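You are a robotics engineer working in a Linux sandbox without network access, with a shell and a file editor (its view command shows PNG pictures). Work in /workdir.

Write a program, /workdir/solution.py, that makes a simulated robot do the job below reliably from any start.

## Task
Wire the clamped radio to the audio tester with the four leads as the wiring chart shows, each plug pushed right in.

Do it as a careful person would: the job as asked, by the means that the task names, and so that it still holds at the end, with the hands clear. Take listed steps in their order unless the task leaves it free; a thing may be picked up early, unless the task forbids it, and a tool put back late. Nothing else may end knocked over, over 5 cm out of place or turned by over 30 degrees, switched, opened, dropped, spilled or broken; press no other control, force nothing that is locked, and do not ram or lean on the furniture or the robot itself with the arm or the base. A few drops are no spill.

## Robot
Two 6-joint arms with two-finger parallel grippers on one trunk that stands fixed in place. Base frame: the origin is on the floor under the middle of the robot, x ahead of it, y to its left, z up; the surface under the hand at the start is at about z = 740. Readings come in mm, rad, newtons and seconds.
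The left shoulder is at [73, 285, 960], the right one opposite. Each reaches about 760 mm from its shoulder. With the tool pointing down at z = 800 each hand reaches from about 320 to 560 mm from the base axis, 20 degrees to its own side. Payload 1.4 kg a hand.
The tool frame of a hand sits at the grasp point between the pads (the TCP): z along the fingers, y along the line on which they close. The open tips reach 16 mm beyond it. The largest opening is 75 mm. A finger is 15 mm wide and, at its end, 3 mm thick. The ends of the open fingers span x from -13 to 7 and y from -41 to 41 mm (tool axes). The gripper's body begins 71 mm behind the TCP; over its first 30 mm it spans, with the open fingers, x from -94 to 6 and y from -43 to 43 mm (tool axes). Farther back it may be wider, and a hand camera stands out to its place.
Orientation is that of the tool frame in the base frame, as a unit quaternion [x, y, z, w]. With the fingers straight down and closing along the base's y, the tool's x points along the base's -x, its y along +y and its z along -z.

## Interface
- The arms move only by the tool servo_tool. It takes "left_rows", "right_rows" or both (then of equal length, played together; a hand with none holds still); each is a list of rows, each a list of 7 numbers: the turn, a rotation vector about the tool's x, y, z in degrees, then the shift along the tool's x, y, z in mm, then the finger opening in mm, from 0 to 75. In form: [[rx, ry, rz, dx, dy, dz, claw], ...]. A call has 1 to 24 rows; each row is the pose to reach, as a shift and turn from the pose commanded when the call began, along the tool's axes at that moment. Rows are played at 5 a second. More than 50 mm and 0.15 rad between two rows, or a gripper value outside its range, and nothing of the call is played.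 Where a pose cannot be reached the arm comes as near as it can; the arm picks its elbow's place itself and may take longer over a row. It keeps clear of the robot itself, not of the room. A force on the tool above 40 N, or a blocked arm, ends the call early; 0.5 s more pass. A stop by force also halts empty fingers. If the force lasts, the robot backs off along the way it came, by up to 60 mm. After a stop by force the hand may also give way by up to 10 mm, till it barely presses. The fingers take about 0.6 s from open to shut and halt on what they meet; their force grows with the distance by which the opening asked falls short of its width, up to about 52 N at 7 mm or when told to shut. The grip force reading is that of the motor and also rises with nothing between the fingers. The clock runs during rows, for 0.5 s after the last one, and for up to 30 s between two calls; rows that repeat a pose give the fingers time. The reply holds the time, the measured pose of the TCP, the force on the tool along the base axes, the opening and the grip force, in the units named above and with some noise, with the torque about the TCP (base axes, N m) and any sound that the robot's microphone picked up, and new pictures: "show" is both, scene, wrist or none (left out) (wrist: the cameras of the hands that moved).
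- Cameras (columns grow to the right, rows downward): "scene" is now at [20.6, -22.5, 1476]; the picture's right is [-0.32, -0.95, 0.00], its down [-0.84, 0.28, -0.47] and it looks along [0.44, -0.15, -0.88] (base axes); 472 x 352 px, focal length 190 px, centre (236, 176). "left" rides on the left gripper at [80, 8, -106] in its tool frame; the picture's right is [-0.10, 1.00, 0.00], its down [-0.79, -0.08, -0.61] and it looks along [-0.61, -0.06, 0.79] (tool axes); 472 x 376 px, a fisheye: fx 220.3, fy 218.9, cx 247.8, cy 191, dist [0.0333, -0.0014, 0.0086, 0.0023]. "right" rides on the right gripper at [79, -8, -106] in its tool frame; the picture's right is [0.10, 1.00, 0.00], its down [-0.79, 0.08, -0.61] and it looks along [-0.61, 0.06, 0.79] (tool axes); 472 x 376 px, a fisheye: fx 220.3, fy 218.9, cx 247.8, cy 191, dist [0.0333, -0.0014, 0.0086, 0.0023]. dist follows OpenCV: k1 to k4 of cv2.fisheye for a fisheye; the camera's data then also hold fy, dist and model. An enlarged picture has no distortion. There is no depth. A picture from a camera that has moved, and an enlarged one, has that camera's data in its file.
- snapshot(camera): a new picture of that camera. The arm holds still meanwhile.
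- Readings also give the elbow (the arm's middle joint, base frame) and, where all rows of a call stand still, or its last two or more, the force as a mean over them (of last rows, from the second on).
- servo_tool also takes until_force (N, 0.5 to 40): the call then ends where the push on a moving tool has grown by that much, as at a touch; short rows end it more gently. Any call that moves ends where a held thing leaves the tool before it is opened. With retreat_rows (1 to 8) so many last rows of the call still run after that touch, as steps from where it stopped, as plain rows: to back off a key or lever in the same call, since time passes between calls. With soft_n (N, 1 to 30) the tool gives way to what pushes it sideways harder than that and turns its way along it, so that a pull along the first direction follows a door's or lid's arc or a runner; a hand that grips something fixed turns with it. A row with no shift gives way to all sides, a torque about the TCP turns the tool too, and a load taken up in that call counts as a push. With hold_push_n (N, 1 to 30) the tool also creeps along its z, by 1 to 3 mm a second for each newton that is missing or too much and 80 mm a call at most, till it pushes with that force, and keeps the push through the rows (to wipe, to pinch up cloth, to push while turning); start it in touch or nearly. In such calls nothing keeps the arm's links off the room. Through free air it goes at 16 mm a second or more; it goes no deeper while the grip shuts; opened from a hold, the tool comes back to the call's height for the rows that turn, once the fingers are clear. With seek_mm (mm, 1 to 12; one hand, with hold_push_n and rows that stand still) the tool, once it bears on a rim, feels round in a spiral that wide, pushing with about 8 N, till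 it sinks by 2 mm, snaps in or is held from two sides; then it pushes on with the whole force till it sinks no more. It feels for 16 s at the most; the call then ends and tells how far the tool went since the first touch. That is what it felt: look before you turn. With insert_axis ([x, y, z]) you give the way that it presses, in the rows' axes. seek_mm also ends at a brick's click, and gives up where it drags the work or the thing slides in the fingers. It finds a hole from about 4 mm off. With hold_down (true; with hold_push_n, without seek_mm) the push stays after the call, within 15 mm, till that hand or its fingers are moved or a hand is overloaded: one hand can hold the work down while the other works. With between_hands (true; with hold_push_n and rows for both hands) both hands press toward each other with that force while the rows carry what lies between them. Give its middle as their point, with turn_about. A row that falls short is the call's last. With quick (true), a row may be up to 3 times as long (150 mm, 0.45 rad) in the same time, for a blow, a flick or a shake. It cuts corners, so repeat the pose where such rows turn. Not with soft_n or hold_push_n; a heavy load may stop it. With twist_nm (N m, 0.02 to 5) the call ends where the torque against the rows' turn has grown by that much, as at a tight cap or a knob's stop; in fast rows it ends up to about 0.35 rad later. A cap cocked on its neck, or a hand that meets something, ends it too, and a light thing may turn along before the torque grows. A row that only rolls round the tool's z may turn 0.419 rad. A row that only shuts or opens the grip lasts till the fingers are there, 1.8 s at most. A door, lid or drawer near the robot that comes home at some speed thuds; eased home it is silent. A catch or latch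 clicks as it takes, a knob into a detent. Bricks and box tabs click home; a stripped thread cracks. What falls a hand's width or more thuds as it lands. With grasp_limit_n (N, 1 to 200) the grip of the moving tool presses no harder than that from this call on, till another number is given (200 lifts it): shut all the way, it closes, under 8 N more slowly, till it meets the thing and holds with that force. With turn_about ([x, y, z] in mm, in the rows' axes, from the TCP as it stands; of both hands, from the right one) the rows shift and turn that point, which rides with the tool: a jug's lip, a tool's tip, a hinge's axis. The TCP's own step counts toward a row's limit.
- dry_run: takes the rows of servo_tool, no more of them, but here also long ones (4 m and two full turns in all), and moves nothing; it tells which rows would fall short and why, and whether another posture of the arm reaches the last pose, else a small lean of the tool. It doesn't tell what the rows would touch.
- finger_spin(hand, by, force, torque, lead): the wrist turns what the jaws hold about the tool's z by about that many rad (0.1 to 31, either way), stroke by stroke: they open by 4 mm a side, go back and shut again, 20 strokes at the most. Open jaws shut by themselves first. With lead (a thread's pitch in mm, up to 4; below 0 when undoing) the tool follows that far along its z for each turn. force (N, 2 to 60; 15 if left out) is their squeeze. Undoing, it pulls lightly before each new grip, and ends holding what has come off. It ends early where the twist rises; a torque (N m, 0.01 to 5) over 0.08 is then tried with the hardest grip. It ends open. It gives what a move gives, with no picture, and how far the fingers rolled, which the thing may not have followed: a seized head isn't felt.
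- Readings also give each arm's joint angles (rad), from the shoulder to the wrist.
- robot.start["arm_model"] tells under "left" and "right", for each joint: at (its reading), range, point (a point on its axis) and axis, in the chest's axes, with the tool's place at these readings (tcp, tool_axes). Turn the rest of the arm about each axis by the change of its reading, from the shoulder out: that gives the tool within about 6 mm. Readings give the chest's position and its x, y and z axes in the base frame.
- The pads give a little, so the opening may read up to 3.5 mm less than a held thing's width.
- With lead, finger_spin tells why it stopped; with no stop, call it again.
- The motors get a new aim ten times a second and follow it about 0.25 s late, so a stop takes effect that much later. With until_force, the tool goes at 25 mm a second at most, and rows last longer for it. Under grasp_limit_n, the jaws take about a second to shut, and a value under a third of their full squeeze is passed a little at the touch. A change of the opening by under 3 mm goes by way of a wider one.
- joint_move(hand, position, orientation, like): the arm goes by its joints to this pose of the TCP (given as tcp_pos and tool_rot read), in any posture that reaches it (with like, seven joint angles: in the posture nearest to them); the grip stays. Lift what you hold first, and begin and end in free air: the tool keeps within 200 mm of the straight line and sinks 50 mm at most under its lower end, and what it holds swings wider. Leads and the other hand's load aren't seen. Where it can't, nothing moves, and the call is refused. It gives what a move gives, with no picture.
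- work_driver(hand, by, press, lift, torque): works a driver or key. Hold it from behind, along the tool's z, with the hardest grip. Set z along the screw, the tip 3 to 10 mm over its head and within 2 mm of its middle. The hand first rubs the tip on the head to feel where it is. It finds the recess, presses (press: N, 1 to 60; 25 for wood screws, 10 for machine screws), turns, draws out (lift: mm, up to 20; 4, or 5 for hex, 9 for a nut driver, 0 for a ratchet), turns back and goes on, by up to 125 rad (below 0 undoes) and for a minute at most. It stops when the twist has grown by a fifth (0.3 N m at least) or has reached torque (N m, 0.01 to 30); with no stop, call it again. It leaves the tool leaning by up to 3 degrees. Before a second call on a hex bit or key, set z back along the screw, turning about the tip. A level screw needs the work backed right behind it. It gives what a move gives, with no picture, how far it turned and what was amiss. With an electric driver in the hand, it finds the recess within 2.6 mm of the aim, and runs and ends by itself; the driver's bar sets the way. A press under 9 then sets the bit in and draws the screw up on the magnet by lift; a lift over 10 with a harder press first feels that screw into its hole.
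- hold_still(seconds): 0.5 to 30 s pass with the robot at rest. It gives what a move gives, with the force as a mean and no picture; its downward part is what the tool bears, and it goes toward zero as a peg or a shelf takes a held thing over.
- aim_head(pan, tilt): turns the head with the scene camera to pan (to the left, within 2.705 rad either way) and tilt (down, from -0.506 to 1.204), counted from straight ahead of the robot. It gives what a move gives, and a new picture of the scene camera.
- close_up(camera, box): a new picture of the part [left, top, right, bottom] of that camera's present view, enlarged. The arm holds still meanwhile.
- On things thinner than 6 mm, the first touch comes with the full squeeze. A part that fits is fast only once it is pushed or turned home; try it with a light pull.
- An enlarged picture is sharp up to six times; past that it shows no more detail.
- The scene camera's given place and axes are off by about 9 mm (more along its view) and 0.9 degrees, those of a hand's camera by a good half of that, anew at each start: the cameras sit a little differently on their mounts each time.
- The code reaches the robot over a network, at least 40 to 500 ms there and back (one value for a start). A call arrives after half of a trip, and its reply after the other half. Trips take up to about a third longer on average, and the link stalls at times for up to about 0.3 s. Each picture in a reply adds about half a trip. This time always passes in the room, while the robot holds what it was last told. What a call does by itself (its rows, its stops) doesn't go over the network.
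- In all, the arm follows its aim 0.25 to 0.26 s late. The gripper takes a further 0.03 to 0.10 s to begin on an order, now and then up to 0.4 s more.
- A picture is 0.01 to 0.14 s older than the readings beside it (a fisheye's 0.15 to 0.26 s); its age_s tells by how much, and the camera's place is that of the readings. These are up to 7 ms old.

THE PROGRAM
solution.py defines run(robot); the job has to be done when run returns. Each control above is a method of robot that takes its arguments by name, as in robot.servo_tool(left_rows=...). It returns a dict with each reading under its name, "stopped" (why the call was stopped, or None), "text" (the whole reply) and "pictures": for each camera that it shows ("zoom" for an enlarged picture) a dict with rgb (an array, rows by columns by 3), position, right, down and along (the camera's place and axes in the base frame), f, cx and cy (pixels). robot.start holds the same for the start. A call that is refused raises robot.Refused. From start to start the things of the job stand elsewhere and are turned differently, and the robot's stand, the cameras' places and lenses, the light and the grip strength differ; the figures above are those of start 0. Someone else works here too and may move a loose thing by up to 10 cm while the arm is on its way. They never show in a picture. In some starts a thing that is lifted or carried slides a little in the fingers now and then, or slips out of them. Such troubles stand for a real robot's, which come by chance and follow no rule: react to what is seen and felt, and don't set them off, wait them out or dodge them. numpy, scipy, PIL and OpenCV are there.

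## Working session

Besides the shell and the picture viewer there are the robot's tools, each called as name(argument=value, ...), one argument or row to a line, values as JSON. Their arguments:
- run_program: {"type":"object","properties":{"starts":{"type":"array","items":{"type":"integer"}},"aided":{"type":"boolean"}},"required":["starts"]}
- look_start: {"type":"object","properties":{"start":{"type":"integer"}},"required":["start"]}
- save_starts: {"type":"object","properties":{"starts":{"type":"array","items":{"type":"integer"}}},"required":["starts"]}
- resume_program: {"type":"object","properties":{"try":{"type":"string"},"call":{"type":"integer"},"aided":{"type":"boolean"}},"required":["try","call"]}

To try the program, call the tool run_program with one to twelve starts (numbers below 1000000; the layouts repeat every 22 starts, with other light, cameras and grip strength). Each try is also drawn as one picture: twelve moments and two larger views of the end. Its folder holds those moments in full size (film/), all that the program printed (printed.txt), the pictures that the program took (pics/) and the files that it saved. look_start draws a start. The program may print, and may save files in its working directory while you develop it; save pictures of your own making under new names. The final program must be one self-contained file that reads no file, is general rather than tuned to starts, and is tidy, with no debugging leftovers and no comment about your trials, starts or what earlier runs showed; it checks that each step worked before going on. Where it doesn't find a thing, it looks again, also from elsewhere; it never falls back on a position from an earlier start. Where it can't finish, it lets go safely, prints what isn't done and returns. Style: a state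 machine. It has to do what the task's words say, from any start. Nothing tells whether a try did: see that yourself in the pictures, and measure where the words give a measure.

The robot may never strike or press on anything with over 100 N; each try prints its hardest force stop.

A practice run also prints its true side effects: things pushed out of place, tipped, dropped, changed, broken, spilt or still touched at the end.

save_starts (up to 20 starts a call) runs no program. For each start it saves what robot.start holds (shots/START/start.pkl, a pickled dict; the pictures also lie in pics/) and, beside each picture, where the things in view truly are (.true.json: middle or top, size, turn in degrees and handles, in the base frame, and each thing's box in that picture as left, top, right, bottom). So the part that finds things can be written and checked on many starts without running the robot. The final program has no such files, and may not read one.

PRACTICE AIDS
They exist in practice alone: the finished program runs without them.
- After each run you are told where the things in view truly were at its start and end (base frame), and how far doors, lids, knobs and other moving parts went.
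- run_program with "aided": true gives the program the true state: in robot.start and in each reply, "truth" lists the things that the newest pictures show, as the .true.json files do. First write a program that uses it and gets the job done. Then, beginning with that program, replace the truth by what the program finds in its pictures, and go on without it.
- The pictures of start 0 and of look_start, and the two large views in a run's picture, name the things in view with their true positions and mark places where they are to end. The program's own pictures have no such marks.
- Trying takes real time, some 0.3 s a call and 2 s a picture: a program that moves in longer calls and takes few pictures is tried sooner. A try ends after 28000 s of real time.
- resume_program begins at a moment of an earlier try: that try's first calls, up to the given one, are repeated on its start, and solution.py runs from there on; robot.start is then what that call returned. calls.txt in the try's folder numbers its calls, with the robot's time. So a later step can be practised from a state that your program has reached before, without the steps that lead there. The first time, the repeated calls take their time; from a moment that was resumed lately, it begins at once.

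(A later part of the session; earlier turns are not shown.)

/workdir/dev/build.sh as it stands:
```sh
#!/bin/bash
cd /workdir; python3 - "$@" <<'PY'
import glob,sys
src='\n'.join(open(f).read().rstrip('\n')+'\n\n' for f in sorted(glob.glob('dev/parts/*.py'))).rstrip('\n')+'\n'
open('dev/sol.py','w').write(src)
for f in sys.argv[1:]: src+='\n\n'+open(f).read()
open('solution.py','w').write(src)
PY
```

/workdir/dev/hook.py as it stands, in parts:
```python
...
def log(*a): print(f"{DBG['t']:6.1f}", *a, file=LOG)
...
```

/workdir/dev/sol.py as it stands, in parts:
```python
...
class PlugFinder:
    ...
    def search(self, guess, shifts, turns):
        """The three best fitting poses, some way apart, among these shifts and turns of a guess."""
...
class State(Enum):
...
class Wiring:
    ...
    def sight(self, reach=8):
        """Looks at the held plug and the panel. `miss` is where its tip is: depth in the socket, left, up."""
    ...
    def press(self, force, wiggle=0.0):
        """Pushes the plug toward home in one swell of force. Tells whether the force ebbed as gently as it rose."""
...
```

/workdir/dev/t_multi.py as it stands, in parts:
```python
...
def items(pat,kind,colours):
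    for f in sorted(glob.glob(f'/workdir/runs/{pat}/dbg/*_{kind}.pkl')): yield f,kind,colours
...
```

```bash
cd /workdir; for s in 169 300 302 304 305 306 311; do bash dev/brief.sh 029_start$s | cut -c1-190; done; grep -n -A22 "JOB white right -> radio" runs/029_start304/log.txt | cut -c1-170 | tail -14
```

```text
== 029_start169
~
22.0 [4] red right -> tester lean 30 roll 7 at [ 399.2 -348.3] -90 |bbb h~..~.E.P*. OK
78.0 [14] red right -> radio lean 25 roll -21 at [391.7 169.2] 96 |~bb~bb shut 17.3 11.7 h~.....E.P*. OK
145.1 [27] white right -> tester lean 25 roll 0 at [ 295.7 -295.8] -90 |bbb h...E.P*. OK
196.1 [37] yellow right -> radio lean 35 roll 0 at [300.2  20.7] 72 |bbb h.....E.P*. OK
250.6 [49] white right -> radio lean 35 roll 0 at [361.7  61.2] 48 |bbbb h...E.P*. OK
301.3 [60] yellow right -> tester lean 30 roll -14 at [ 225.2 -336.3] -102 |bbb h...E.P*. OK
350.6 [70] tug black left [509.1 272.9] by [-187.9  -68.4] | shut 3.4 2.5
386.9 [73] black left -> radio lean 35 roll 0 at [414.2 209.7] 6 |bbb h...E.P*. OK
440.2 [83] tug black left [322.4 238.8] by [-12.2 -68.9] |~ shut 3.2 6.0 [stop] !!tug stopped in row 3 (left hand): the held thing left t
472.2 [85] tug black left [310.6 266.6] by [-12.2 -68.9] | shut 3.2 5.7 [stop] !!tug stopped in row 3 (left hand): the held thing left t
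503.3 [87] tug black left [336. 209.] by [-12.2 -68.9] | shut 3.2 5.7
535.1 [89] tug black left [449.9 290.1] by [-153.2 -128.6] | shut 3.2 4.8
567.2 [91] black left -> tester RELAY lean 35 roll -7 spot [377.7 -86.3] 0 at [453.2 212.7] 30 |b~bb laid
606.2 [95] black right -> tester lean 30 roll 0 at [378.2 -78.3] -18 |bb~b h...E.P*. OK y1.0 w0.88 r1.0 y1.0 w0.92 b1.0 r1.0 b1.0
655.7 END seated 8 rounds 17 calls 387 pics 155 real 1243 cpu 166
== 029_start300
~
21.9 [4] white right -> radio lean 20 roll -21 at [409.6 149.9] 90 |bbb shut 17.2 11.5~ h.......E.< h.....E.P.< h.....E.P*. OK
121.5 [33] white right -> tester lean 35 roll 7 at [ 408.1 -198.1] -42 |~bb~b h...E.P*. OK
174.9 [43] yellow right -> radio lean 35 roll 0 at [358.6 152.9] 78 |bbb h.....E.P.*. OK
234.3 [56] yellow left -> tester RELAY lean 40 roll 7 spot [ 339.6 -194.6] -74 at [ 262.6 -265.6] -114 |~~~b~~~b~~~b laid
307.2 [61] yellow right -> tester lean 25 roll 0 at [ 333.1 -205.6] -54 |b~~bb h~....E.P*. OK
361.1 [72] red right -> tester lean 25 roll 0 at [ 303.1 -403.6] -84 |bbb h...E.P*. OK
407.2 [82] red right -> radio lean 25 roll 0 at [267.1 107.9] 72 |b~bbb h~....E.P*. OK
464.3 [94] tug black left [412.1 233. ] by [-141.    51.3] |~~~ shut 3.2 4.5
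509.2 [96] black left -> radio lean 35 roll -7 at [540.1 208.4] 6 |~~~b replanned (array([ 10., -21.]), True) bbbb shut 18.0 13.1 laid
558.5 [102] black left -> radio lean 20 roll 0 at [354.1 176.9] 0 |bbb h~.~~~..E.< h...E.P*. OK
629.8 [117] black left -> tester RELAY lean 35 roll 0 spot [ 295.6 -244.6] -74 at [523.6 212.9] -6 |~~~bb~~~b laid
690.8 [121] black right -> tester lean 25 roll 0 at [ 291.1 -235.6] -66 |~bbb h...E.P*. OK b1.0 r1.0 y1.0 r1.0 y1.0 b1.0 w1.0 w1.0
739.2 END seated 8 rounds 13 calls 478 pics 203 real 1385 cpu 153
== 029_start302
20.3 [4] white right -> radio lean 25 roll 0 at [ 426.6 -128. ] 96 |~bb~b h...E.P~.* [stop]~.. OK
93.1 [16] white right -> tester lean 30 roll 0 at [ 425.1 -335. ] -60 |bbb h....E.P*. OK
145.2 [27] yellow right -> tester lean 25 roll 0 at [ 404.1 -458. ] -84 |bbb h....E.P.* [stop].. OK
204.8 [40] yellow right -> radio lean 25 roll 0 at [299.1 -30.5] 138 |~~~b~~~b~~~b h...E.P.* [stop]~.. OK
296.3 [52] red right -> tester lean 30 roll 0 at [ 324.6 -465.5] -84 |bbb h...E.P*. OK
343.2 [62] red right -> radio lean 25 roll 0 at [345.6  44.5] 114 |~b~~~b~~~b h...E.P*. OK
416.8 [72] tug black left [558.8 178.2] by [-187.9  -68.4] |~ shut 3.0 0.1 !!tug no cable is between the fingers
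457.3 [75] tug black left [540.2 185.1] by [-187.9  -68.4] | shut 3.0 6.6
492.4 [77] tug black left [508.5  93.6] by [-187.9  -68.4] | shut 3.3 5.3
532.4 [79] black left -> radio RELAY lean 10 roll 0 spot [364.6 142.5] 0 at [428.1 107.5] -138 |~~b~~~b~~~b~~~b~~~B~~~b~~~b~~~b [note]~~~b !!grasp the fingers do not get down to the plug
651.7 [89] black left -> radio lean 30 roll 0 at [455.1 142. ] 30 |bbbb h...E.P*. OK
702.0 [100] black right -> tester lean 35 roll 0 at [435.6 107.5] 30 |bbbb h.~..E.P*. OK y1.0 w1.0 b1.0 r1.0 w1.0 r1.0 b1.0 y1.0
757.3 END seated 8 rounds 15 calls 461 pics 197 real 1321 cpu 149
== 029_start304
17.7 [4] white right -> tester lean 30 roll 7 at [ 463.  -403.5] -78 |~~~bbb h...E.P*. OK
72.0 [14] white right -> radio lean 35 roll 0 at [412.  -43.5] 66 |~~~bbb h...E.P*. OK
129.4 [24] yellow right -> tester lean 30 roll 0 at [ 398.5 -496.5] -84 |bbb h..~.E.P*. OK
175.3 [34] yellow right -> radio lean 30 roll 0 at [371.5 -49.5] 90 |b~b~~~b h...E.P.* [stop].. OK
241.1 [46] red right -> tester lean 30 roll 0 at [ 313.  -490.5] -84 |bbb h...E.P*. OK
282.7 [56] red right -> radio lean 35 roll 0 at [281.5  22.5] 90 |~~b~~~b~b h...E.P*. OK
343.3 [66] black right -> radio lean 35 roll 0 at [470.5  70.5] 12 |~bbb h....E.P*. OK
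390.3 [77] black right -> tester lean 35 roll -14 at [482.5  12. ] 12 |bbbb h...E.P*. OK r1.0 w1.0 r1.0 w1.0 y1.0 b1.0 y1.0 b1.0
437.6 END seated 8 rounds 9 calls 311 pics 135 real 854 cpu 96
== 029_start305
22.6 [4] red right -> radio lean 25 roll -21 at [473.6  33.3] 90 |bbbb shut 17.3 11.6 h....E.P*. OK
84.2 [16] red right -> tester lean 25 roll 0 at [ 440.6 -385.2] -72 |bbb h...E.P*. OK
139.6 [26] white right -> radio lean 25 roll 0 at [397.1 -91.2] 90 |bbb h...E.P.*. OK
199.6 [37] white right -> tester lean 25 roll 0 at [ 394.1 -295.2] -66 |bbb shut 16.6 7.2 [stop] !!grasp stopped in row 1 (right hand): the force on the t
231.1 [41] white right -> tester lean 35 roll 0 at [ 398.6 -301.2] -72 |bbb h...E.P*. OK
280.9 [51] yellow right -> tester lean 25 roll 0 at [ 379.1 -337.2] -84 |bbb h...E.P*. OK
329.8 [61] yellow right -> radio lean 35 roll 0 at [317.6  63.3] 84 |bbbb h~...E.P*. OK
384.9 [72] black left -> radio lean 35 roll 7 at [494.6 201.3] -30 |bbb h...E~.P.. [stop]~.< h...E.P.*. OK
480.3 [92] black right -> tester lean 35 roll 14 at [470.6 147.3] -6 |bbb h...E.< h....E.P*. OK y1.0 y1.0 b1.0 b1.0 w1.0 w1.0 r1.0 r1.0
551.5 END seated 8 rounds 11 calls 330 pics 142 real 1114 cpu 112
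== 029_start306
~~~~~
36.6 [5] white right -> tester lean 20 roll 7 at [ 444.4 -232.2] -96 |~~~b~~~b~b h.~~~....E.P*. OK
131.9 [17] yellow right -> tester lean 25 roll 0 at [ 414.4 -340.2] -84 |b~~~bb~ h...E.P.* [stop].. OK
208.1 [29] yellow right -> radio lean 35 roll 0 at [373.9  91.8] 90 |~b~~~b~~~b h...~~~..E.P*. OK
301.2 [41] white right -> radio lean 25 roll -7 at [426.4 106.8] 84 |~b~~~bb~~~b h....E.P*. OK
381.6 [53] red left -> radio lean 45 roll -21 at [447.4  51.3] 48 |bb~~~bb shut 18.5 6.9 h~.~~~.~~~.E~~~.P*~~~. OK
491.5 [65] red right -> tester lean 25 roll 0 at [ 378.4 -328.2] -90 |~b~~~bb h..~..E.P*. OK
561.7 [76] black left -> radio lean 35 roll -7 at [492.4 198.3] -30 |~b~~~bb h.~~~.~~~.E.< h~~...E.P~~~.*. OK
680.5 [92] black left -> tester RELAY lean 35 roll 7 spot [428.9 -73.7] 0 at [466.9 282.3] -30 |~~~b~~~b~~b laid
746.4 [96] black right -> tester lean 35 roll 0 at [421.9 -82.2] 0 |~bbb h..~.E.P*. OK r1.0 w1.0 r1.0 b1.0 w1.0 b1.0 y1.0 y1.0
802.5 END seated 8 rounds 10 calls 485 pics 219 real 1395 cpu 115
== 029_start311
16.9 [4] tug yellow right [ 396.6 -151.6] by [-153.2 -128.6] | shut 3.2 4.3
52.9 [6] red left -> radio lean 20 roll -7 at [389.7 168.6] 84 |~~~b~~~b [note]~~~b~bb h...E.P*. OK
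133.0 [19] white right -> radio lean 35 roll 0 at [362.7  26.1] 78 |bbb h....E.P*. OK
180.5 [30] red right -> tester lean 25 roll 0 at [ 388.2 -284.4] -66 |bbb h..~..E.P*. OK
224.7 [41] yellow right -> radio lean 25 roll 0 at [ 356.7 -111.9] 0 |bbb h....E.P.*. OK
271.0 [53] white right -> tester lean 25 roll 0 at [ 301.2 -251.4] -90 |~bbb h.....E.P*. OK
317.2 [65] yellow right -> tester lean 25 roll 0 at [ 362.7 -339.9] -72 |bbb h.....E.P*. OK
360.9 [77] tug black left [558.2 250.3] by [-200.    0.] | shut 3.8 0.0 !!tug no cable is between the fingers
387.1 [79] black left -> radio lean 35 roll 14 at [686.7 257.1] -24 |~bbbb shut 16.3 8.3 h....E.P*. OK
439.5 [91] tug black left [506.1 225.4] by [-187.9   68.4] | shut 3.4 2.4
470.1 [93] black left -> tester RELAY lean 35 roll 0 spot [372.7 -82.4] 0 at [461.7 266.1] -18 |bbb laid
503.1 [97] black right -> tester lean 30 roll 0 at [385.2 -63.9] -18 |bbbb H !!carry the plug is not seen in the fingers
536.2 [103] black right -> tester lean 25 roll 0 at [ 325.2 -284.4] -66 |bbb h...E.P*. OK y1.0 b1.0 y1.0 r1.0 w1.0 b1.0 r1.0 w1.0
577.1 END seated 8 rounds 16 calls 402 pics 165 real 1172 cpu 154
35- 109.5   [18] hand  q 0.78 0.84 at [ 402.5 -130.8  822.7] 1 rel [ 0.9 -0.2 -0.5  0.   2.9  0. ] [ 0.3 -0.2] true 405 -127 824 yaw -1 tilt 66
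36- 111.1   [19] miss [-32.9  -0.9   7.9] tilt [ 2.   0.5 -2.4] true 441 -130 793 yaw -2 tilt 93
37- 113.3   [20] miss [-15.3   3.6   4.2] tilt [ 0.3 -0.5 -0. ] true 458 -127 789 yaw 0 tilt 94
38- 114.8   [21] miss [-9.2 -0.6 -0.6] tilt [-0.2  0.1  0.3] true 466 -132 784 yaw 0 tilt 93
39- 114.8 ENTER
40- 117.4   [22] miss [ 4.5 -0.2 -0.5] tilt [-0.2  0.1 -0.1] true 479 -131 785 yaw 0 tilt 93
41- 117.4 PUSH
42- 121.0   heard snap
43- 121.0   [23] miss [13.2 -0.1 -0.7] tilt [0.1 0.  0.2] true 487 -131 785 yaw 0 tilt 93
44- 121.0 RELEASE
45- 129.4 [24] JOB yellow right -> tester cost 13.5 lean 30 roll 0 at [ 398.5 -496.5] -84 true 400 -497 747 yaw -86 tilt 90
46- 143.1   [25] bench  q 0.92 0.98 at [ 394.9 -488.9  745.3] -85 rel [-11.1  -7.9 -69.1  -4.4   3.7  -1.1]  true 400 -497 747 yaw -86 tilt 90
47- 145.0   [26] bench  q 0.96 0.97 at [ 397.  -487.9  744.6] -85 rel [ -1.9   1.  -20.6  -3.    2.5   0.1]  true 400 -497 747 yaw -86 tilt 90
48- 146.2   [27] bench  q 0.96 0.99 at [ 397.9 -487.5  744.5] -85 rel [-1.1  0.3 -0.  -2.4  1.9  0.1]  true 400 -497 747 yaw -86 tilt 90
```

```bash
cd /workdir; cat > dev/t_seat.py <<'EOF'
import re,glob,sys,collections,numpy as np
L={'red':10,'yellow':14,'white':14,'black':30}
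rows=[]
for f in sorted(sum([glob.glob(f'runs/{p}*/log.txt') for p in sys.argv[1:]],[])):
    col=None; seq=[]; snapped=False
    for l in open(f):
        m=re.search(r'JOB (\w+) (\w+) -> (\w+)',l)
        if m: col,arm,unit=m.groups(); seq=[]; snapped=False
        if 'heard snap' in l: snapped=True
        m=re.search(r'miss \[\s*(\S+)\s+(\S+)\s+(\S+?)\s*\].*true (\d+) (-?\d+) (\d+) yaw (\S+) tilt (\d+)',l)
        if m and snapped:
            x=int(m[4]); home=(432 if x<465 else 482)+L[col]//2
            seq.append((round(float(m[1])-L[col],1),x-home))
        if 'RELEASE' in l and seq: rows.append((f[5:-8],col,unit,seq))
print(len(rows))
print('last',sorted(collections.Counter(r[3][-1][1] for r in rows).items()))
print('first',sorted(collections.Counter(r[3][0][1] for r in rows).items()))
print('multi',sorted(collections.Counter((r[3][0][1],r[3][-1][1]) for r in rows if len(r[3])>1).items()))
for d in (-3,-2,-1,0,1):
    e=[r[3][-1][0] for r in rows if r[3][-1][1]==d]
    if e: print(d,len(e),np.percentile(e,[0,10,50,90,100]))
for r in rows:
    if min(s[1] for s in r[3])<-1: print(r)
EOF
python3 dev/t_seat.py 023 024 025 029; grep -o '"name": "white plug"[^}]*' shots/200/pics/000_scene.true.json | head -1
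```

```text
372
last [(-2, 3), (-1, 90), (0, 279)]
first [(-2, 3), (-1, 107), (0, 262)]
multi [((-1, 0), 17), ((0, 0), 10)]
-2 3 [-1.9  -1.68 -0.8   0.48  0.8 ]
-1 90 [-1.8  -1.2   0.2   1.71  4.5 ]
0 279 [-2.6  -0.9   0.7   2.12  4.4 ]
('023_start103', 'yellow', 'tester', [(-1.9, -2)])
('023_start106', 'black', 'radio', [(0.8, -2)])
('029_start304', 'white', 'radio', [(-0.8, -2)])
"name": "white plug", "centre": [411.0, -33.0, 747.0], "size": [15.0, 15.0, 54.0], "yaw": 0.0, "tilt": 90, "foot_top_z": [740.0, 755.0], "box": [214, 174, 228, 180]
```

```bash
cd /workdir; awk '$1>=199 && $1<=250' runs/029_start305/log.txt | cut -c1-190; awk '$1>=503 && $1<=537' runs/029_start311/log.txt | cut -c1-190; awk '$1>=532 && $1<=652' runs/029_start302/log.txt | grep -v sway | cut -c1-190; python3 dev/sheet.py 4 340 305:37,39,40 311:101,102 302:79,81,84 2>&1 | tail -1; cat dev/sheet.py | head -20
```

```text
 199.6 [37] JOB white right -> tester cost 9.3 lean 25 roll 0 at [ 394.1 -295.2] -66 true 394 -293 747 yaw -68 tilt 90
 214.0   [38] bench  q 0.82 0.91 at [ 395.5 -292.8  746.5] -71 rel [ -3.1  -1.5 -64.7  -1.6   1.4  -5.1]  true 394 -293 747 yaw -68 tilt 90
 216.2   [39] bench  q 0.93 0.96 at [ 395.4 -290.5  746.6] -71 rel [ -2.9  -0.1 -19.1  -0.3   1.2   0.2]  true 394 -293 747 yaw -68 tilt 90
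 218.0   [40] bench  q 0.90 0.95 at [ 395.1 -290.7  746.4] -71 rel [-0.   0.3  0.9  0.6  0.5  0.4]  true 394 -293 747 yaw -68 tilt 90
 224.5   shut 16.6 7.2
 225.5   stopped in row 1 (right hand): the force on the tool passed its limit at 40
 225.5 !! grasp Interrupted stopped in row 1 (right hand): the force on the tool passed its limit at 40 N (the readings are from after the stop); the commanded pose is now the measured one
 225.5 RECOVER
 231.1 [41] JOB white right -> tester cost 10.4 lean 35 roll 0 at [ 398.6 -301.2] -72 true 399 -300 747 yaw -73 tilt 90
 245.0   [42] bench  q 0.87 0.91 at [ 402.6 -297.9  747.4] -75 rel [  1.    1.3 -66.2  -0.8   0.   -3.1]  true 399 -300 747 yaw -73 tilt 90
 247.1   [43] bench  q 0.88 0.92 at [ 401.7 -297.3  746.7] -75 rel [ -0.2   1.9 -18.9   1.1  -0.2   0.2]  true 399 -300 747 yaw -73 tilt 90
 248.8   [44] bench  q 0.93 0.98 at [ 400.9 -297.7  745.6] -75 rel [-0.8 -0.2 -2.1  0.6 -0.1 -0.1]  true 399 -300 747 yaw -73 tilt 90
 503.1 [97] JOB black right -> tester cost 52.7 lean 30 roll 0 at [385.2 -63.9] -18 true 399 -73 748 yaw -18 tilt 81
 513.9   [98] bench  q 0.75 0.77 at [399.8 -59.5 739.7] -19 rel [  9.8   5.  -74.    2.2  -0.6  -0.9]  true 399 -73 748 yaw -18 tilt 81
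 516.2   [99] bench  q 0.74 0.84 at [400.7 -64.6 743. ] -21 rel [  3.3   1.3 -13.2   2.7   0.2  -1.1]  true 399 -73 748 yaw -18 tilt 81
 517.7   [100] bench  q 0.69 0.80 at [400.4 -66.6 742.8] -23 rel [-1.1 -4.6 -2.7  1.6  1.  -2.9]  true 399 -73 748 yaw -18 tilt 81
 518.8   [101] bench  q 0.69 0.78 at [400.8 -66.4 743.2] -23 rel [-1.2 -4.5 -2.7  1.6  1.2 -3.3]  true 399 -73 748 yaw -18 tilt 81
 520.9   shut 14.6 13.3
 523.8   gap 14.1
 526.1   [102] hand NONE q 0.43 0.51 at [ 331.4 -269.1  820. ] -1 rel [-1.3  0.  -1.6  0.   1.2  0. ] [-0.1  1.1] true 330 -270 827 yaw 0 tilt 56
 526.1 !! carry Interrupted the plug is not seen in the fingers
 526.1 RECOVER
 530.7   stopped in row 8 (right hand): the force on the tool changed by as much as 
 536.2 [103] JOB black right -> tester cost 53.5 lean 25 roll 0 at [ 325.2 -284.4] -66 true 335 -296 747 yaw 33 tilt 90
 532.4 [79] JOB black left -> radio RELAY cost 49.1 lean 10 roll 0 spot [364.6 142.5] 0 at [428.1 107.5] -138 true 445 111 747 yaw 31 tilt 90
 554.9   [80] bench  q 0.60 0.81 at [426.7 105.3 748.3] -140 rel [  0.5  -5.8 -64.8  -1.2  -1.5  -1.7]  true 445 111 747 yaw 31 tilt 90
 566.5   [81] bench  q 0.65 0.85 at [428.3 107.1 748.2] -140 rel [ -5.2  -0.7 -17.6  -0.   -1.3  -0.7]  true 445 111 747 yaw 31 tilt 90
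 577.2   [82] bench  q 0.67 0.87 at [429.3 108.3 749.6] -140 rel [-3.7  0.2  2.1 -0.4 -1.8  0.3]  true 445 111 747 yaw 31 tilt 90
 587.7   [83] bench  q 0.78 0.90 at [430.3 104.7 741.9] -147 rel [-0.2  6.4 -6.2  1.6 -0.6 -6.6]  true 445 111 747 yaw 31 tilt 90
 598.4   [84] bench NONE q 0.59 0.89 at [412.5  97.9 735.5] -138 rel [ 16.7  -3.3 -22.8   0.8  -0.3   1.7]  true 445 111 747 yaw 30 tilt 90
 609.3   [85] bench  q 0.63 0.89 at [424.5 102.5 748.6] -154 rel [ 7.9 -4.6  2.4 -1.9 -0.8 -8. ]  true 445 111 747 yaw 31 tilt 90
 620.0   [86] bench  q 0.80 0.90 at [432.8 106.7 746.5] -147 rel [-10.9   3.   -1.4  -0.5  -0.   -0.5]  true 445 112 747 yaw 31 tilt 90
 630.7   [87] bench  q 0.79 0.87 at [434.1 108.6 746.9] -147 rel [ -5.1   1.9 -16.    0.1  -0.4  -0.5]  true 445 112 747 yaw 31 tilt 90
 632.2   note left hand out of reach, approached as far as the arm can: row 1 (row 1: joint 6 at its end (1 is at the shoulder); short by 10.0 mm and 0.017 rad)
 641.2   [88] bench  q 0.81 0.86 at [434.1 108.4 746.8] -147 rel [ -4.5   0.9 -16.9  -0.1  -0.4  -0.6]  true 445 112 747 yaw 31 tilt 90
 641.2 !! grasp Interrupted the fingers do not get down to the plug
 641.2 RECOVER
 651.7 [89] JOB black left -> radio cost 50.1 lean 30 roll 0 at [455.1 142. ] 30 true 466 146 747 yaw 30 tilt 90
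import sys,glob,cv2,numpy as np
cols=int(sys.argv[1]); w=int(sys.argv[2]); ims=[]
for a in sys.argv[3:]:
    d,ns=a.split(':'); d=glob.glob(f'runs/{d}')[0] if '_' in d else sorted(glob.glob(f'runs/*_start{d}'))[-1]
    for n in ns.split(','):
        im=cv2.imread(glob.glob(f'{d}/dbg/{int(n):03d}_*.jpg')[0]); ims.append(cv2.resize(im,(w,int(im.shape[0]*w/im.shape[1])),interpolation=cv2.INTER_AREA))
h=max(i.shape[0] for i in ims); ims=[np.pad(i,((0,h-i.shape[0]),(0,0),(0,0))) for i in ims]
ims+=[np.zeros_like(ims[0])]*(-len(ims)%cols)
cv2.imwrite('tmp/a.png',np.vstack([np.hstack(ims[k:k+cols]) for k in range(0,len(ims),cols)]))
```

View /workdir/tmp/a.png

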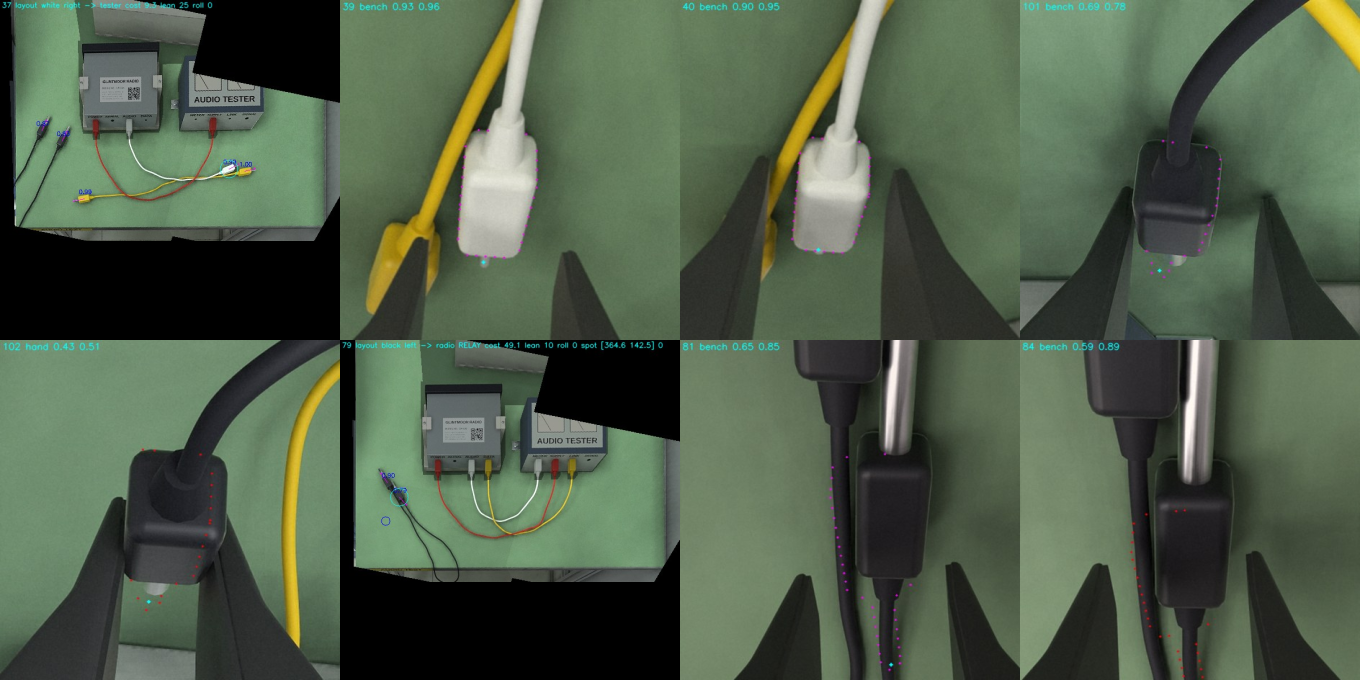

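```bash
cd /workdir; cp -r dev/parts dev/parts_029; cat > /tmp/e4.py <<'EOF'
import sys; sys.path.insert(0,'dev'); from sub import sub
sub('70_machine',
('''        """Pushes harder and with a wiggle each time till the plug snaps in, and checks that it stays right in."""''',
 '''        """Pushes harder and with a wiggle each time till the plug snaps in, then presses it right home and checks that."""'''),
('''            gentle = self.press(force, wiggle)
            seen = self.sight()
''','''            self.press(force, wiggle)
            seen = self.sight()
'''),
('''        for force in (19, 21):
            if self.snapped and not (gentle and self.miss[0] > length - 2):
                gentle = self.press(force)
                seen = self.sight()
        if not self.snapped or seen and self.miss[0] < length - 4.5:
            return State.BACK_OFF
''','''        if not self.snapped:
            return State.BACK_OFF
        for force in (19, 19, 21):
            gentle = self.press(force)
            seen = self.sight()
            if gentle and self.miss[0] > length - 2:
                break
        if seen and self.miss[0] < length - 4.5:
            return State.BACK_OFF
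'''))
EOF
python3 /tmp/e4.py; bash dev/build.sh dev/hook.py; python3 -c "
for s in range(312,336): print(s,s%22,end='; ')"
```

```text
312 4; 313 5; 314 6; 315 7; 316 8; 317 9; 318 10; 319 11; 320 12; 321 13; 322 14; 323 15; 324 16; 325 17; 326 18; 327 19; 328 20; 329 21; 330 0; 331 1; 332 2; 333 3; 334 4; 335 5; 
```

run_program(
  starts=[308,309,310,312,313,314,315,316,317,318,319,321],
  aided=true,
)

```text
start 308: the program ran to its end; ended at 744 s after 415 calls; force stops 2, the hardest at 40 N; side effects: none; picture: runs/030_start308/film.png
truly, at the start (base frame, mm): black lead middle [378.0, 121.0, 742.0]; black plug middle [531.0, 155.0, 747.0], turned -63.0 degrees; black plug middle [558.0, 101.0, 747.0], turned -63.0 degrees; red lead middle [271.0, -294.0, 743.0]; red plug middle [245.0, -41.0, 747.0], turned 6.0 degrees; red plug middle [296.0, -548.0, 747.0], turned -175.0 degrees; yellow lead middle [312.0, -227.0, 743.0]; yellow plug middle [330.0, -17.0, 747.0], turned -20.0 degrees; yellow plug middle [317.0, -441.0, 747.0], turned 178.0 degrees; white lead middle [298.0, -240.0, 745.0]; white plug middle [364.0, -83.0, 747.0], turned -12.0 degrees; white plug middle [256.0, -405.0, 747.0], turned 179.0 degrees; top tool cabinet drawer middle [557.0, 650.0, 872.0], slid to 0.0 (shut 0.0, open 375.0); second tool cabinet drawer middle [557.0, 650.0, 779.0], slid to 0.0 (shut 0.0, open 375.0)
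truly, at the end (base frame, mm): black lead middle [330.0, -201.0, 767.0]; black plug middle [447.0, -39.0, 786.0], turned -90.0 degrees; black plug middle [447.0, -373.0, 786.0], turned -90.0 degrees; red lead middle [339.0, -160.0, 763.0]; red plug middle [437.0, 3.0, 786.0], turned -90.0 degrees; red plug middle [436.0, -289.0, 785.0], turned -90.0 degrees; yellow lead middle [342.0, -206.0, 762.0]; yellow plug middle [439.0, -123.0, 786.0], turned -91.0 degrees; yellow plug middle [439.0, -331.0, 786.0], turned -90.0 degrees; white lead middle [355.0, -159.0, 766.0]; white plug middle [439.0, -81.0, 786.0], turned -90.0 degrees; white plug middle [439.0, -247.0, 786.0], turned -90.0 degrees
truly, parts that move: top tool cabinet drawer slides from 0 (shut) to 375 (open) mm: 0 at the start, 0 to 0 on the way, 0 at the end; second tool cabinet drawer slides from 0 (shut) to 375 (open) mm: 0 at the start, 0 to 0 on the way, 0 at the end
GRASP: stopped in row 3 (right hand): the force on the tool passed its limit at 40 N (the readings are from after the stop); the commanded pose is now the measured one
GRASP: stopped in row 2 (right hand): the force on the tool passed its limit at 40 N (the readings are from after the stop); the commanded pose is now the measured one

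start 309: the program ran to its end; ended at 625 s after 429 calls; force stops 0; side effects: none; picture: runs/030_start309/film.png
truly, at the start (base frame, mm): black lead middle [288.0, 316.0, 736.0]; black plug middle [457.0, 263.0, 747.0], turned -117.0 degrees; black plug middle [430.0, 210.0, 747.0], turned -117.0 degrees; red lead middle [314.0, -145.0, 743.0]; red plug middle [280.0, 108.0, 747.0], turned 8.0 degrees; red plug middle [348.0, -397.0, 747.0], turned -172.0 degrees; yellow lead middle [342.0, -91.0, 743.0]; yellow plug middle [327.0, 125.0, 747.0], turned 2.0 degrees; yellow plug middle [349.0, -307.0, 747.0], turned 176.0 degrees; white lead middle [405.0, -38.0, 743.0]; white plug middle [402.0, 134.0, 747.0], turned 1.0 degrees; white plug middle [407.0, -210.0, 747.0], turned -179.0 degrees
truly, at the end (base frame, mm): black lead middle [330.0, -108.0, 763.0]; black plug middle [447.0, 61.0, 786.0], turned -90.0 degrees; black plug middle [447.0, -273.0, 786.0], turned -90.0 degrees; red lead middle [327.0, -45.0, 757.0]; red plug middle [437.0, 103.0, 786.0], turned -90.0 degrees; red plug middle [436.0, -189.0, 785.0], turned -90.0 degrees; yellow lead middle [336.0, -121.0, 759.0]; yellow plug middle [439.0, -23.0, 786.0], turned -90.0 degrees; yellow plug middle [439.0, -231.0, 786.0], turned -90.0 degrees; white lead middle [356.0, -59.0, 763.0]; white plug middle [439.0, 19.0, 785.0], turned -90.0 degrees; white plug middle [439.0, -147.0, 786.0], turned -90.0 degrees
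BACK_OFF: the plug does not go in

start 310: the program ran to its end; ended at 568 s after 366 calls; force stops 0; side effects: none; picture: runs/030_start310/film.png
truly, at the start (base frame, mm): black lead middle [365.0, 266.0, 737.0]; black plug middle [538.0, 225.0, 747.0], turned -114.0 degrees; black plug middle [514.0, 170.0, 747.0], turned -113.0 degrees; red lead middle [284.0, -184.0, 743.0]; red plug middle [264.0, 69.0, 747.0], turned 4.0 degrees; red plug middle [303.0, -438.0, 747.0], turned -176.0 degrees; yellow lead middle [379.0, -231.0, 743.0]; yellow plug middle [336.0, -18.0, 747.0], turned 11.0 degrees; yellow plug middle [417.0, -444.0, 747.0], turned -176.0 degrees; white lead middle [398.0, -205.0, 744.0]; white plug middle [411.0, -33.0, 747.0], turned 0.0 degrees; white plug middle [361.0, -372.0, 747.0], turned 164.0 degrees
truly, at the end (base frame, mm): black lead middle [320.0, -155.0, 760.0]; black plug middle [447.0, -323.0, 786.0], turned -90.0 degrees; black plug middle [447.0, 11.0, 786.0], turned -90.0 degrees; red lead middle [332.0, -108.0, 758.0]; red plug middle [436.0, 53.0, 785.0], turned -90.0 degrees; red plug middle [436.0, -239.0, 785.0], turned -90.0 degrees; yellow lead middle [350.0, -165.0, 759.0]; yellow plug middle [439.0, -73.0, 786.0], turned -90.0 degrees; yellow plug middle [439.0, -281.0, 786.0], turned -90.0 degrees; white lead middle [372.0, -141.0, 782.0]; white plug middle [439.0, -31.0, 786.0], turned -90.0 degrees; white plug middle [439.0, -197.0, 786.0], turned -90.0 degrees

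start 312: the program ran to its end; ended at 667 s after 350 calls; force stops 0; side effects: none; picture: runs/030_start312/film.png
truly, at the start (base frame, mm): black lead middle [526.0, 100.0, 742.0]; black plug middle [671.0, 143.0, 747.0], turned -55.0 degrees; black plug middle [706.0, 94.0, 747.0], turned -55.0 degrees; red lead middle [302.0, -268.0, 743.0]; red plug middle [292.0, -14.0, 747.0], turned 3.0 degrees; red plug middle [314.0, -523.0, 747.0], turned -177.0 degrees; yellow lead middle [327.0, -158.0, 743.0]; yellow plug middle [333.0, 59.0, 747.0], turned -2.0 degrees; yellow plug middle [321.0, -375.0, 747.0], turned 177.0 degrees; white lead middle [413.0, -260.0, 743.0]; white plug middle [420.0, -88.0, 747.0], turned -2.0 degrees; white plug middle [406.0, -432.0, 747.0], turned 178.0 degrees; top tool cabinet drawer middle [557.0, 650.0, 872.0], slid to 0.0 (shut 0.0, open 375.0); second tool cabinet drawer middle [557.0, 650.0, 779.0], slid to 0.0 (shut 0.0, open 375.0)
truly, at the end (base frame, mm): black lead middle [334.0, -187.0, 773.0]; black plug middle [447.0, -39.0, 786.0], turned -90.0 degrees; black plug middle [447.0, -373.0, 786.0], turned -90.0 degrees; red lead middle [350.0, -167.0, 759.0]; red plug middle [437.0, 3.0, 786.0], turned -90.0 degrees; red plug middle [436.0, -289.0, 785.0], turned -90.0 degrees; yellow lead middle [333.0, -227.0, 765.0]; yellow plug middle [439.0, -123.0, 786.0], turned -90.0 degrees; yellow plug middle [439.0, -331.0, 786.0], turned -90.0 degrees; white lead middle [354.0, -161.0, 769.0]; white plug middle [439.0, -81.0, 786.0], turned -90.0 degrees; white plug middle [439.0, -247.0, 786.0], turned -90.0 degrees
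truly, parts that move: top tool cabinet drawer slides from 0 (shut) to 375 (open) mm: 0 at the start, 0 to 0 on the way, 0 at the end; second tool cabinet drawer slides from 0 (shut) to 375 (open) mm: 0 at the start, 0 to 0 on the way, 0 at the end

start 313: the program ran to its end; ended at 539 s after 384 calls; force stops 0; side effects: none; picture: runs/030_start313/film.png
truly, at the start (base frame, mm): black lead middle [353.0, 54.0, 742.0]; black plug middle [524.0, 105.0, 747.0], turned -83.0 degrees; black plug middle [531.0, 45.0, 747.0], turned -83.0 degrees; red lead middle [380.0, -304.0, 743.0]; red plug middle [354.0, -51.0, 747.0], turned 6.0 degrees; red plug middle [409.0, -557.0, 747.0], turned -174.0 degrees; yellow lead middle [448.0, -211.0, 743.0]; yellow plug middle [432.0, 6.0, 747.0], turned 4.0 degrees; yellow plug middle [467.0, -427.0, 747.0], turned -173.0 degrees; white lead middle [410.0, -255.0, 743.0]; white plug middle [403.0, -84.0, 747.0], turned 0.0 degrees; white plug middle [441.0, -424.0, 747.0], turned -164.0 degrees; top tool cabinet drawer middle [607.0, 600.0, 872.0], slid to 0.0 (shut 0.0, open 375.0); second tool cabinet drawer middle [607.0, 600.0, 779.0], slid to 0.0 (shut 0.0, open 375.0)
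truly, at the end (base frame, mm): black lead middle [376.0, -257.0, 762.0]; black plug middle [497.0, -89.0, 786.0], turned -90.0 degrees; black plug middle [497.0, -423.0, 786.0], turned -90.0 degrees; red lead middle [401.0, -213.0, 758.0]; red plug middle [487.0, -47.0, 786.0], turned -90.0 degrees; red plug middle [487.0, -339.0, 786.0], turned -90.0 degrees; yellow lead middle [389.0, -260.0, 759.0]; yellow plug middle [489.0, -173.0, 786.0], turned -90.0 degrees; yellow plug middle [489.0, -381.0, 786.0], turned -90.0 degrees; white lead middle [404.0, -212.0, 768.0]; white plug middle [489.0, -131.0, 785.0], turned -90.0 degrees; white plug middle [489.0, -297.0, 786.0], turned -90.0 degrees
truly, parts that move: top tool cabinet drawer slides from 0 (shut) to 375 (open) mm: 0 at the start, 0 to 0 on the way, 0 at the end; second tool cabinet drawer slides from 0 (shut) to 375 (open) mm: 0 at the start, 0 to 0 on the way, 0 at the end

start 314: the program ran to its end; ended at 588 s after 381 calls; force stops 1, the hardest at 40 N; side effects: none; picture: runs/030_start314/film.png
truly, at the start (base frame, mm): black lead middle [397.0, 163.0, 742.0]; black plug middle [549.0, 191.0, 747.0], turned -63.0 degrees; black plug middle [576.0, 138.0, 747.0], turned -63.0 degrees; red lead middle [431.0, -196.0, 743.0]; red plug middle [419.0, 59.0, 747.0], turned 3.0 degrees; red plug middle [444.0, -450.0, 747.0], turned -177.0 degrees; yellow lead middle [361.0, -264.0, 743.0]; yellow plug middle [321.0, -51.0, 747.0], turned 11.0 degrees; yellow plug middle [401.0, -478.0, 747.0], turned -169.0 degrees; white lead middle [350.0, -109.0, 743.0]; white plug middle [315.0, 60.0, 747.0], turned 12.0 degrees; white plug middle [385.0, -277.0, 747.0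], turned -168.0 degrees; top tool cabinet drawer middle [557.0, 700.0, 872.0], slid to 0.0 (shut 0.0, open 375.0); wiring chart middle [736.0, -235.0, 913.0], turned -97.0 degrees; second tool cabinet drawer middle [557.0, 700.0, 779.0], slid to 0.0 (shut 0.0, open 375.0)
truly, at the end (base frame, mm): black lead middle [369.0, -215.0, 776.0]; black plug middle [447.0, -323.0, 786.0], turned -90.0 degrees; red lead middle [325.0, -91.0, 756.0]; red plug middle [437.0, 53.0, 786.0], turned -90.0 degrees; red plug middle [437.0, -239.0, 785.0], turned -90.0 degrees; yellow lead middle [343.0, -188.0, 761.0]; yellow plug middle [439.0, -73.0, 786.0], turned -90.0 degrees; yellow plug middle [439.0, -281.0, 786.0], turned -90.0 degrees; white lead middle [357.0, -109.0, 762.0]; white plug middle [439.0, -31.0, 786.0], turned -90.0 degrees; white plug middle [439.0, -197.0, 786.0], turned -90.0 degrees
truly, parts that move: top tool cabinet drawer slides from 0 (shut) to 375 (open) mm: 0 at the start, 0 to 0 on the way, 0 at the end; second tool cabinet drawer slides from 0 (shut) to 375 (open) mm: 0 at the start, 0 to 0 on the way, 0 at the end
GRASP: stopped in row 2 (left hand): the force on the tool passed its limit at 40 N (the readings are from after the stop); the commanded pose is now the measured one

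start 315: the program ran to its end; ended at 534 s after 342 calls; force stops 0; side effects: none; picture: runs/030_start315/film.png
truly, at the start (base frame, mm): black lead middle [397.0, 47.0, 742.0]; black plug middle [556.0, 127.0, 747.0], turned -73.0 degrees; black plug middle [574.0, 70.0, 747.0], turned -73.0 degrees; red lead middle [318.0, -306.0, 743.0]; red plug middle [339.0, -52.0, 747.0], turned -4.0 degrees; red plug middle [303.0, -561.0, 747.0], turned -178.0 degrees; yellow lead middle [459.0, -256.0, 743.0]; yellow plug middle [458.0, -39.0, 747.0], turned 0.0 degrees; yellow plug middle [460.0, -473.0, 747.0], turned -180.0 degrees; white lead middle [364.0, -300.0, 743.0]; white plug middle [406.0, -134.0, 747.0], turned -14.0 degrees; white plug middle [321.0, -467.0, 747.0], turned 166.0 degrees; top tool cabinet drawer middle [607.0, 600.0, 872.0], slid to 0.0 (shut 0.0, open 375.0); second tool cabinet drawer middle [607.0, 600.0, 779.0], slid to 0.0 (shut 0.0, open 375.0)
truly, at the end (base frame, mm): black lead middle [376.0, -255.0, 763.0]; black plug middle [497.0, -89.0, 786.0], turned -90.0 degrees; black plug middle [497.0, -423.0, 786.0], turned -90.0 degrees; red lead middle [374.0, -189.0, 758.0]; red plug middle [487.0, -47.0, 786.0], turned -90.0 degrees; red plug middle [486.0, -339.0, 785.0], turned -90.0 degrees; yellow lead middle [386.0, -268.0, 759.0]; yellow plug middle [488.0, -173.0, 786.0], turned -90.0 degrees; yellow plug middle [489.0, -381.0, 786.0], turned -90.0 degrees; white lead middle [404.0, -211.0, 769.0]; white plug middle [489.0, -131.0, 786.0], turned -90.0 degrees; white plug middle [489.0, -297.0, 786.0], turned -90.0 degrees
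truly, parts that move: top tool cabinet drawer slides from 0 (shut) to 375 (open) mm: 0 at the start, 0 to 0 on the way, 0 at the end; second tool cabinet drawer slides from 0 (shut) to 375 (open) mm: 0 at the start, 0 to 0 on the way, 0 at the end

start 316: the program ran to its end; ended at 604 s after 340 calls; force stops 0; side effects: none; picture: runs/030_start316/film.png
truly, at the start (base frame, mm): black lead middle [300.0, 129.0, 742.0]; black plug middle [454.0, 163.0, 747.0], turned -63.0 degrees; black plug middle [481.0, 109.0, 747.0], turned -63.0 degrees; red lead middle [261.0, -234.0, 743.0]; red plug middle [294.0, 19.0, 747.0], turned -7.0 degrees; red plug middle [228.0, -486.0, 747.0], turned 173.0 degrees; yellow lead middle [362.0, -144.0, 743.0]; yellow plug middle [388.0, 71.0, 747.0], turned -7.0 degrees; yellow plug middle [335.0, -359.0, 747.0], turned 173.0 degrees; white lead middle [410.0, -213.0, 743.0]; white plug middle [399.0, -41.0, 747.0], turned 4.0 degrees; white plug middle [422.0, -385.0, 747.0], turned -176.0 degrees
truly, at the end (base frame, mm): black lead middle [330.0, -203.0, 766.0]; black plug middle [447.0, -39.0, 786.0], turned -90.0 degrees; black plug middle [447.0, -373.0, 786.0], turned -90.0 degrees; red lead middle [324.0, -140.0, 759.0]; red plug middle [437.0, 3.0, 786.0], turned -90.0 degrees; red plug middle [437.0, -289.0, 785.0], turned -90.0 degrees; yellow lead middle [335.0, -221.0, 760.0]; yellow plug middle [439.0, -123.0, 786.0], turned -89.0 degrees; yellow plug middle [439.0, -331.0, 785.0], turned -90.0 degrees; white lead middle [356.0, -160.0, 764.0]; white plug middle [439.0, -81.0, 785.0], turned -90.0 degrees; white plug middle [439.0, -247.0, 786.0], turned -90.0 degrees

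start 317: the program ran to its end; ended at 733 s after 399 calls; force stops 0; side effects: none; picture: runs/030_start317/film.png
truly, at the start (base frame, mm): black lead middle [338.0, 168.0, 742.0]; black plug middle [489.0, 263.0, 747.0], turned -68.0 degrees; black plug middle [512.0, 207.0, 747.0], turned -68.0 degrees; red lead middle [273.0, -181.0, 743.0]; red plug middle [291.0, 73.0, 747.0], turned -4.0 degrees; red plug middle [256.0, -435.0, 747.0], turned 176.0 degrees; yellow lead middle [361.0, -219.0, 743.0]; yellow plug middle [350.0, -3.0, 747.0], turned 3.0 degrees; yellow plug middle [371.0, -436.0, 747.0], turned -177.0 degrees; white lead middle [412.0, -75.0, 743.0]; white plug middle [426.0, 96.0, 747.0], turned -5.0 degrees; white plug middle [397.0, -246.0, 747.0], turned 175.0 degrees; wiring chart middle [727.0, -194.0, 913.0], turned -91.0 degrees
truly, at the end (base frame, mm): black lead middle [333.0, -108.0, 764.0]; black plug middle [447.0, 61.0, 786.0], turned -90.0 degrees; black plug middle [447.0, -273.0, 786.0], turned -90.0 degrees; red lead middle [326.0, -40.0, 755.0]; red plug middle [437.0, 103.0, 786.0], turned -90.0 degrees; red plug middle [436.0, -189.0, 785.0], turned -90.0 degrees; yellow lead middle [354.0, -113.0, 760.0]; yellow plug middle [439.0, -23.0, 785.0], turned -90.0 degrees; yellow plug middle [439.0, -231.0, 786.0], turned -90.0 degrees; white lead middle [357.0, -59.0, 763.0]; white plug middle [439.0, 19.0, 785.0], turned -90.0 degrees; white plug middle [439.0, -147.0, 786.0], turned -90.0 degrees

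start 318: the program ran to its end; ended at 720 s after 381 calls; force stops 0; side effects: none; picture: runs/030_start318/film.png
truly, at the start (base frame, mm): black lead middle [503.0, 85.0, 742.0]; black plug middle [681.0, 92.0, 747.0], turned -98.0 degrees; red lead middle [316.0, -256.0, 743.0]; red plug middle [296.0, -2.0, 747.0], turned 4.0 degrees; red plug middle [335.0, -510.0, 747.0], turned -176.0 degrees; yellow lead middle [453.0, -193.0, 743.0]; yellow plug middle [445.0, 24.0, 747.0], turned 2.0 degrees; yellow plug middle [461.0, -410.0, 747.0], turned -179.0 degrees; white lead middle [471.0, -370.0, 743.0]; white plug middle [475.0, -198.0, 747.0], turned -2.0 degrees; white plug middle [461.0, -541.0, 747.0], turned 175.0 degrees; top tool cabinet drawer middle [607.0, 600.0, 872.0], slid to 0.0 (shut 0.0, open 375.0); second tool cabinet drawer middle [607.0, 600.0, 779.0], slid to 0.0 (shut 0.0, open 375.0)
truly, at the end (base frame, mm): black lead middle [383.0, -256.0, 766.0]; black plug middle [497.0, -89.0, 786.0], turned -90.0 degrees; black plug middle [497.0, -423.0, 786.0], turned -90.0 degrees; red lead middle [374.0, -191.0, 757.0]; red plug middle [486.0, -47.0, 785.0], turned -90.0 degrees; red plug middle [486.0, -339.0, 785.0], turned -90.0 degrees; yellow lead middle [398.0, -266.0, 760.0]; yellow plug middle [489.0, -173.0, 786.0], turned -90.0 degrees; yellow plug middle [489.0, -381.0, 786.0], turned -90.0 degrees; white lead middle [406.0, -215.0, 763.0]; white plug middle [489.0, -131.0, 786.0], turned -90.0 degrees; white plug middle [489.0, -297.0, 786.0], turned -90.0 degrees
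truly, parts that move: top tool cabinet drawer slides from 0 (shut) to 375 (open) mm: 0 at the start, 0 to 0 on the way, 0 at the end; second tool cabinet drawer slides from 0 (shut) to 375 (open) mm: 0 at the start, 0 to 0 on the way, 0 at the end

start 319: the program ran to its end; ended at 597 s after 388 calls; force stops 0; side effects: none; picture: runs/030_start319/film.png
truly, at the start (base frame, mm): black lead middle [562.0, 55.0, 742.0]; black plug middle [732.0, 41.0, 747.0], turned -93.0 degrees; red lead middle [355.0, -281.0, 743.0]; red plug middle [309.0, -30.0, 747.0], turned 10.0 degrees; red plug middle [400.0, -532.0, 747.0], turned -170.0 degrees; yellow lead middle [454.0, -290.0, 743.0]; yellow plug middle [464.0, -74.0, 747.0], turned -3.0 degrees; yellow plug middle [444.0, -507.0, 747.0], turned 177.0 degrees; white lead middle [418.0, -264.0, 743.0]; white plug middle [425.0, -92.0, 747.0], turned -2.0 degrees; white plug middle [411.0, -436.0, 747.0], turned 178.0 degrees; top tool cabinet drawer middle [607.0, 600.0, 872.0], slid to 0.0 (shut 0.0, open 375.0); second tool cabinet drawer middle [607.0, 600.0, 779.0], slid to 0.0 (shut 0.0, open 375.0)
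truly, at the end (base frame, mm): black lead middle [380.0, -249.0, 767.0]; black plug middle [497.0, -89.0, 786.0], turned -90.0 degrees; black plug middle [497.0, -423.0, 786.0], turned -90.0 degrees; red lead middle [375.0, -195.0, 758.0]; red plug middle [486.0, -47.0, 785.0], turned -90.0 degrees; red plug middle [487.0, -339.0, 786.0], turned -90.0 degrees; yellow lead middle [388.0, -278.0, 759.0]; yellow plug middle [489.0, -173.0, 786.0], turned -90.0 degrees; yellow plug middle [489.0, -381.0, 786.0], turned -90.0 degrees; white lead middle [405.0, -211.0, 767.0]; white plug middle [489.0, -131.0, 786.0], turned -90.0 degrees; white plug middle [489.0, -297.0, 786.0], turned -90.0 degrees
truly, parts that move: top tool cabinet drawer slides from 0 (shut) to 375 (open) mm: 0 at the start, 0 to 0 on the way, 0 at the end; second tool cabinet drawer slides from 0 (shut) to 375 (open) mm: 0 at the start, 0 to 0 on the way, 0 at the end

start 321: the program ran to its end; ended at 535 s after 364 calls; force stops 0; side effects: none; picture: runs/030_start321/film.png
truly, at the start (base frame, mm): black lead middle [449.0, 306.0, 742.0]; black plug middle [626.0, 284.0, 747.0], turned -107.0 degrees; black plug middle [608.0, 227.0, 747.0], turned -107.0 degrees; red lead middle [314.0, -44.0, 743.0]; red plug middle [318.0, 211.0, 747.0], turned -1.0 degrees; red plug middle [309.0, -299.0, 747.0], turned 179.0 degrees; yellow lead middle [433.0, -128.0, 743.0]; yellow plug middle [385.0, 83.0, 747.0], turned 13.0 degrees; yellow plug middle [481.0, -340.0, 747.0], turned -167.0 degrees; white lead middle [455.0, -53.0, 743.0]; white plug middle [465.0, 119.0, 747.0], turned -3.0 degrees; white plug middle [445.0, -225.0, 748.0], turned 176.0 degrees
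truly, at the end (base frame, mm): black lead middle [377.0, -54.0, 767.0]; black plug middle [497.0, 111.0, 786.0], turned -90.0 degrees; black plug middle [497.0, -223.0, 786.0], turned 99.0 degrees; red lead middle [374.0, 7.0, 759.0]; red plug middle [487.0, 153.0, 786.0], turned -90.0 degrees; red plug middle [487.0, -139.0, 786.0], turned -90.0 degrees; yellow lead middle [385.0, -74.0, 761.0]; yellow plug middle [489.0, 27.0, 786.0], turned -90.0 degrees; yellow plug middle [489.0, -181.0, 786.0], turned -90.0 degrees; white lead middle [405.0, -11.0, 767.0]; white plug middle [489.0, 69.0, 786.0], turned -90.0 degrees; white plug middle [489.0, -97.0, 786.0], turned -90.0 degrees
```

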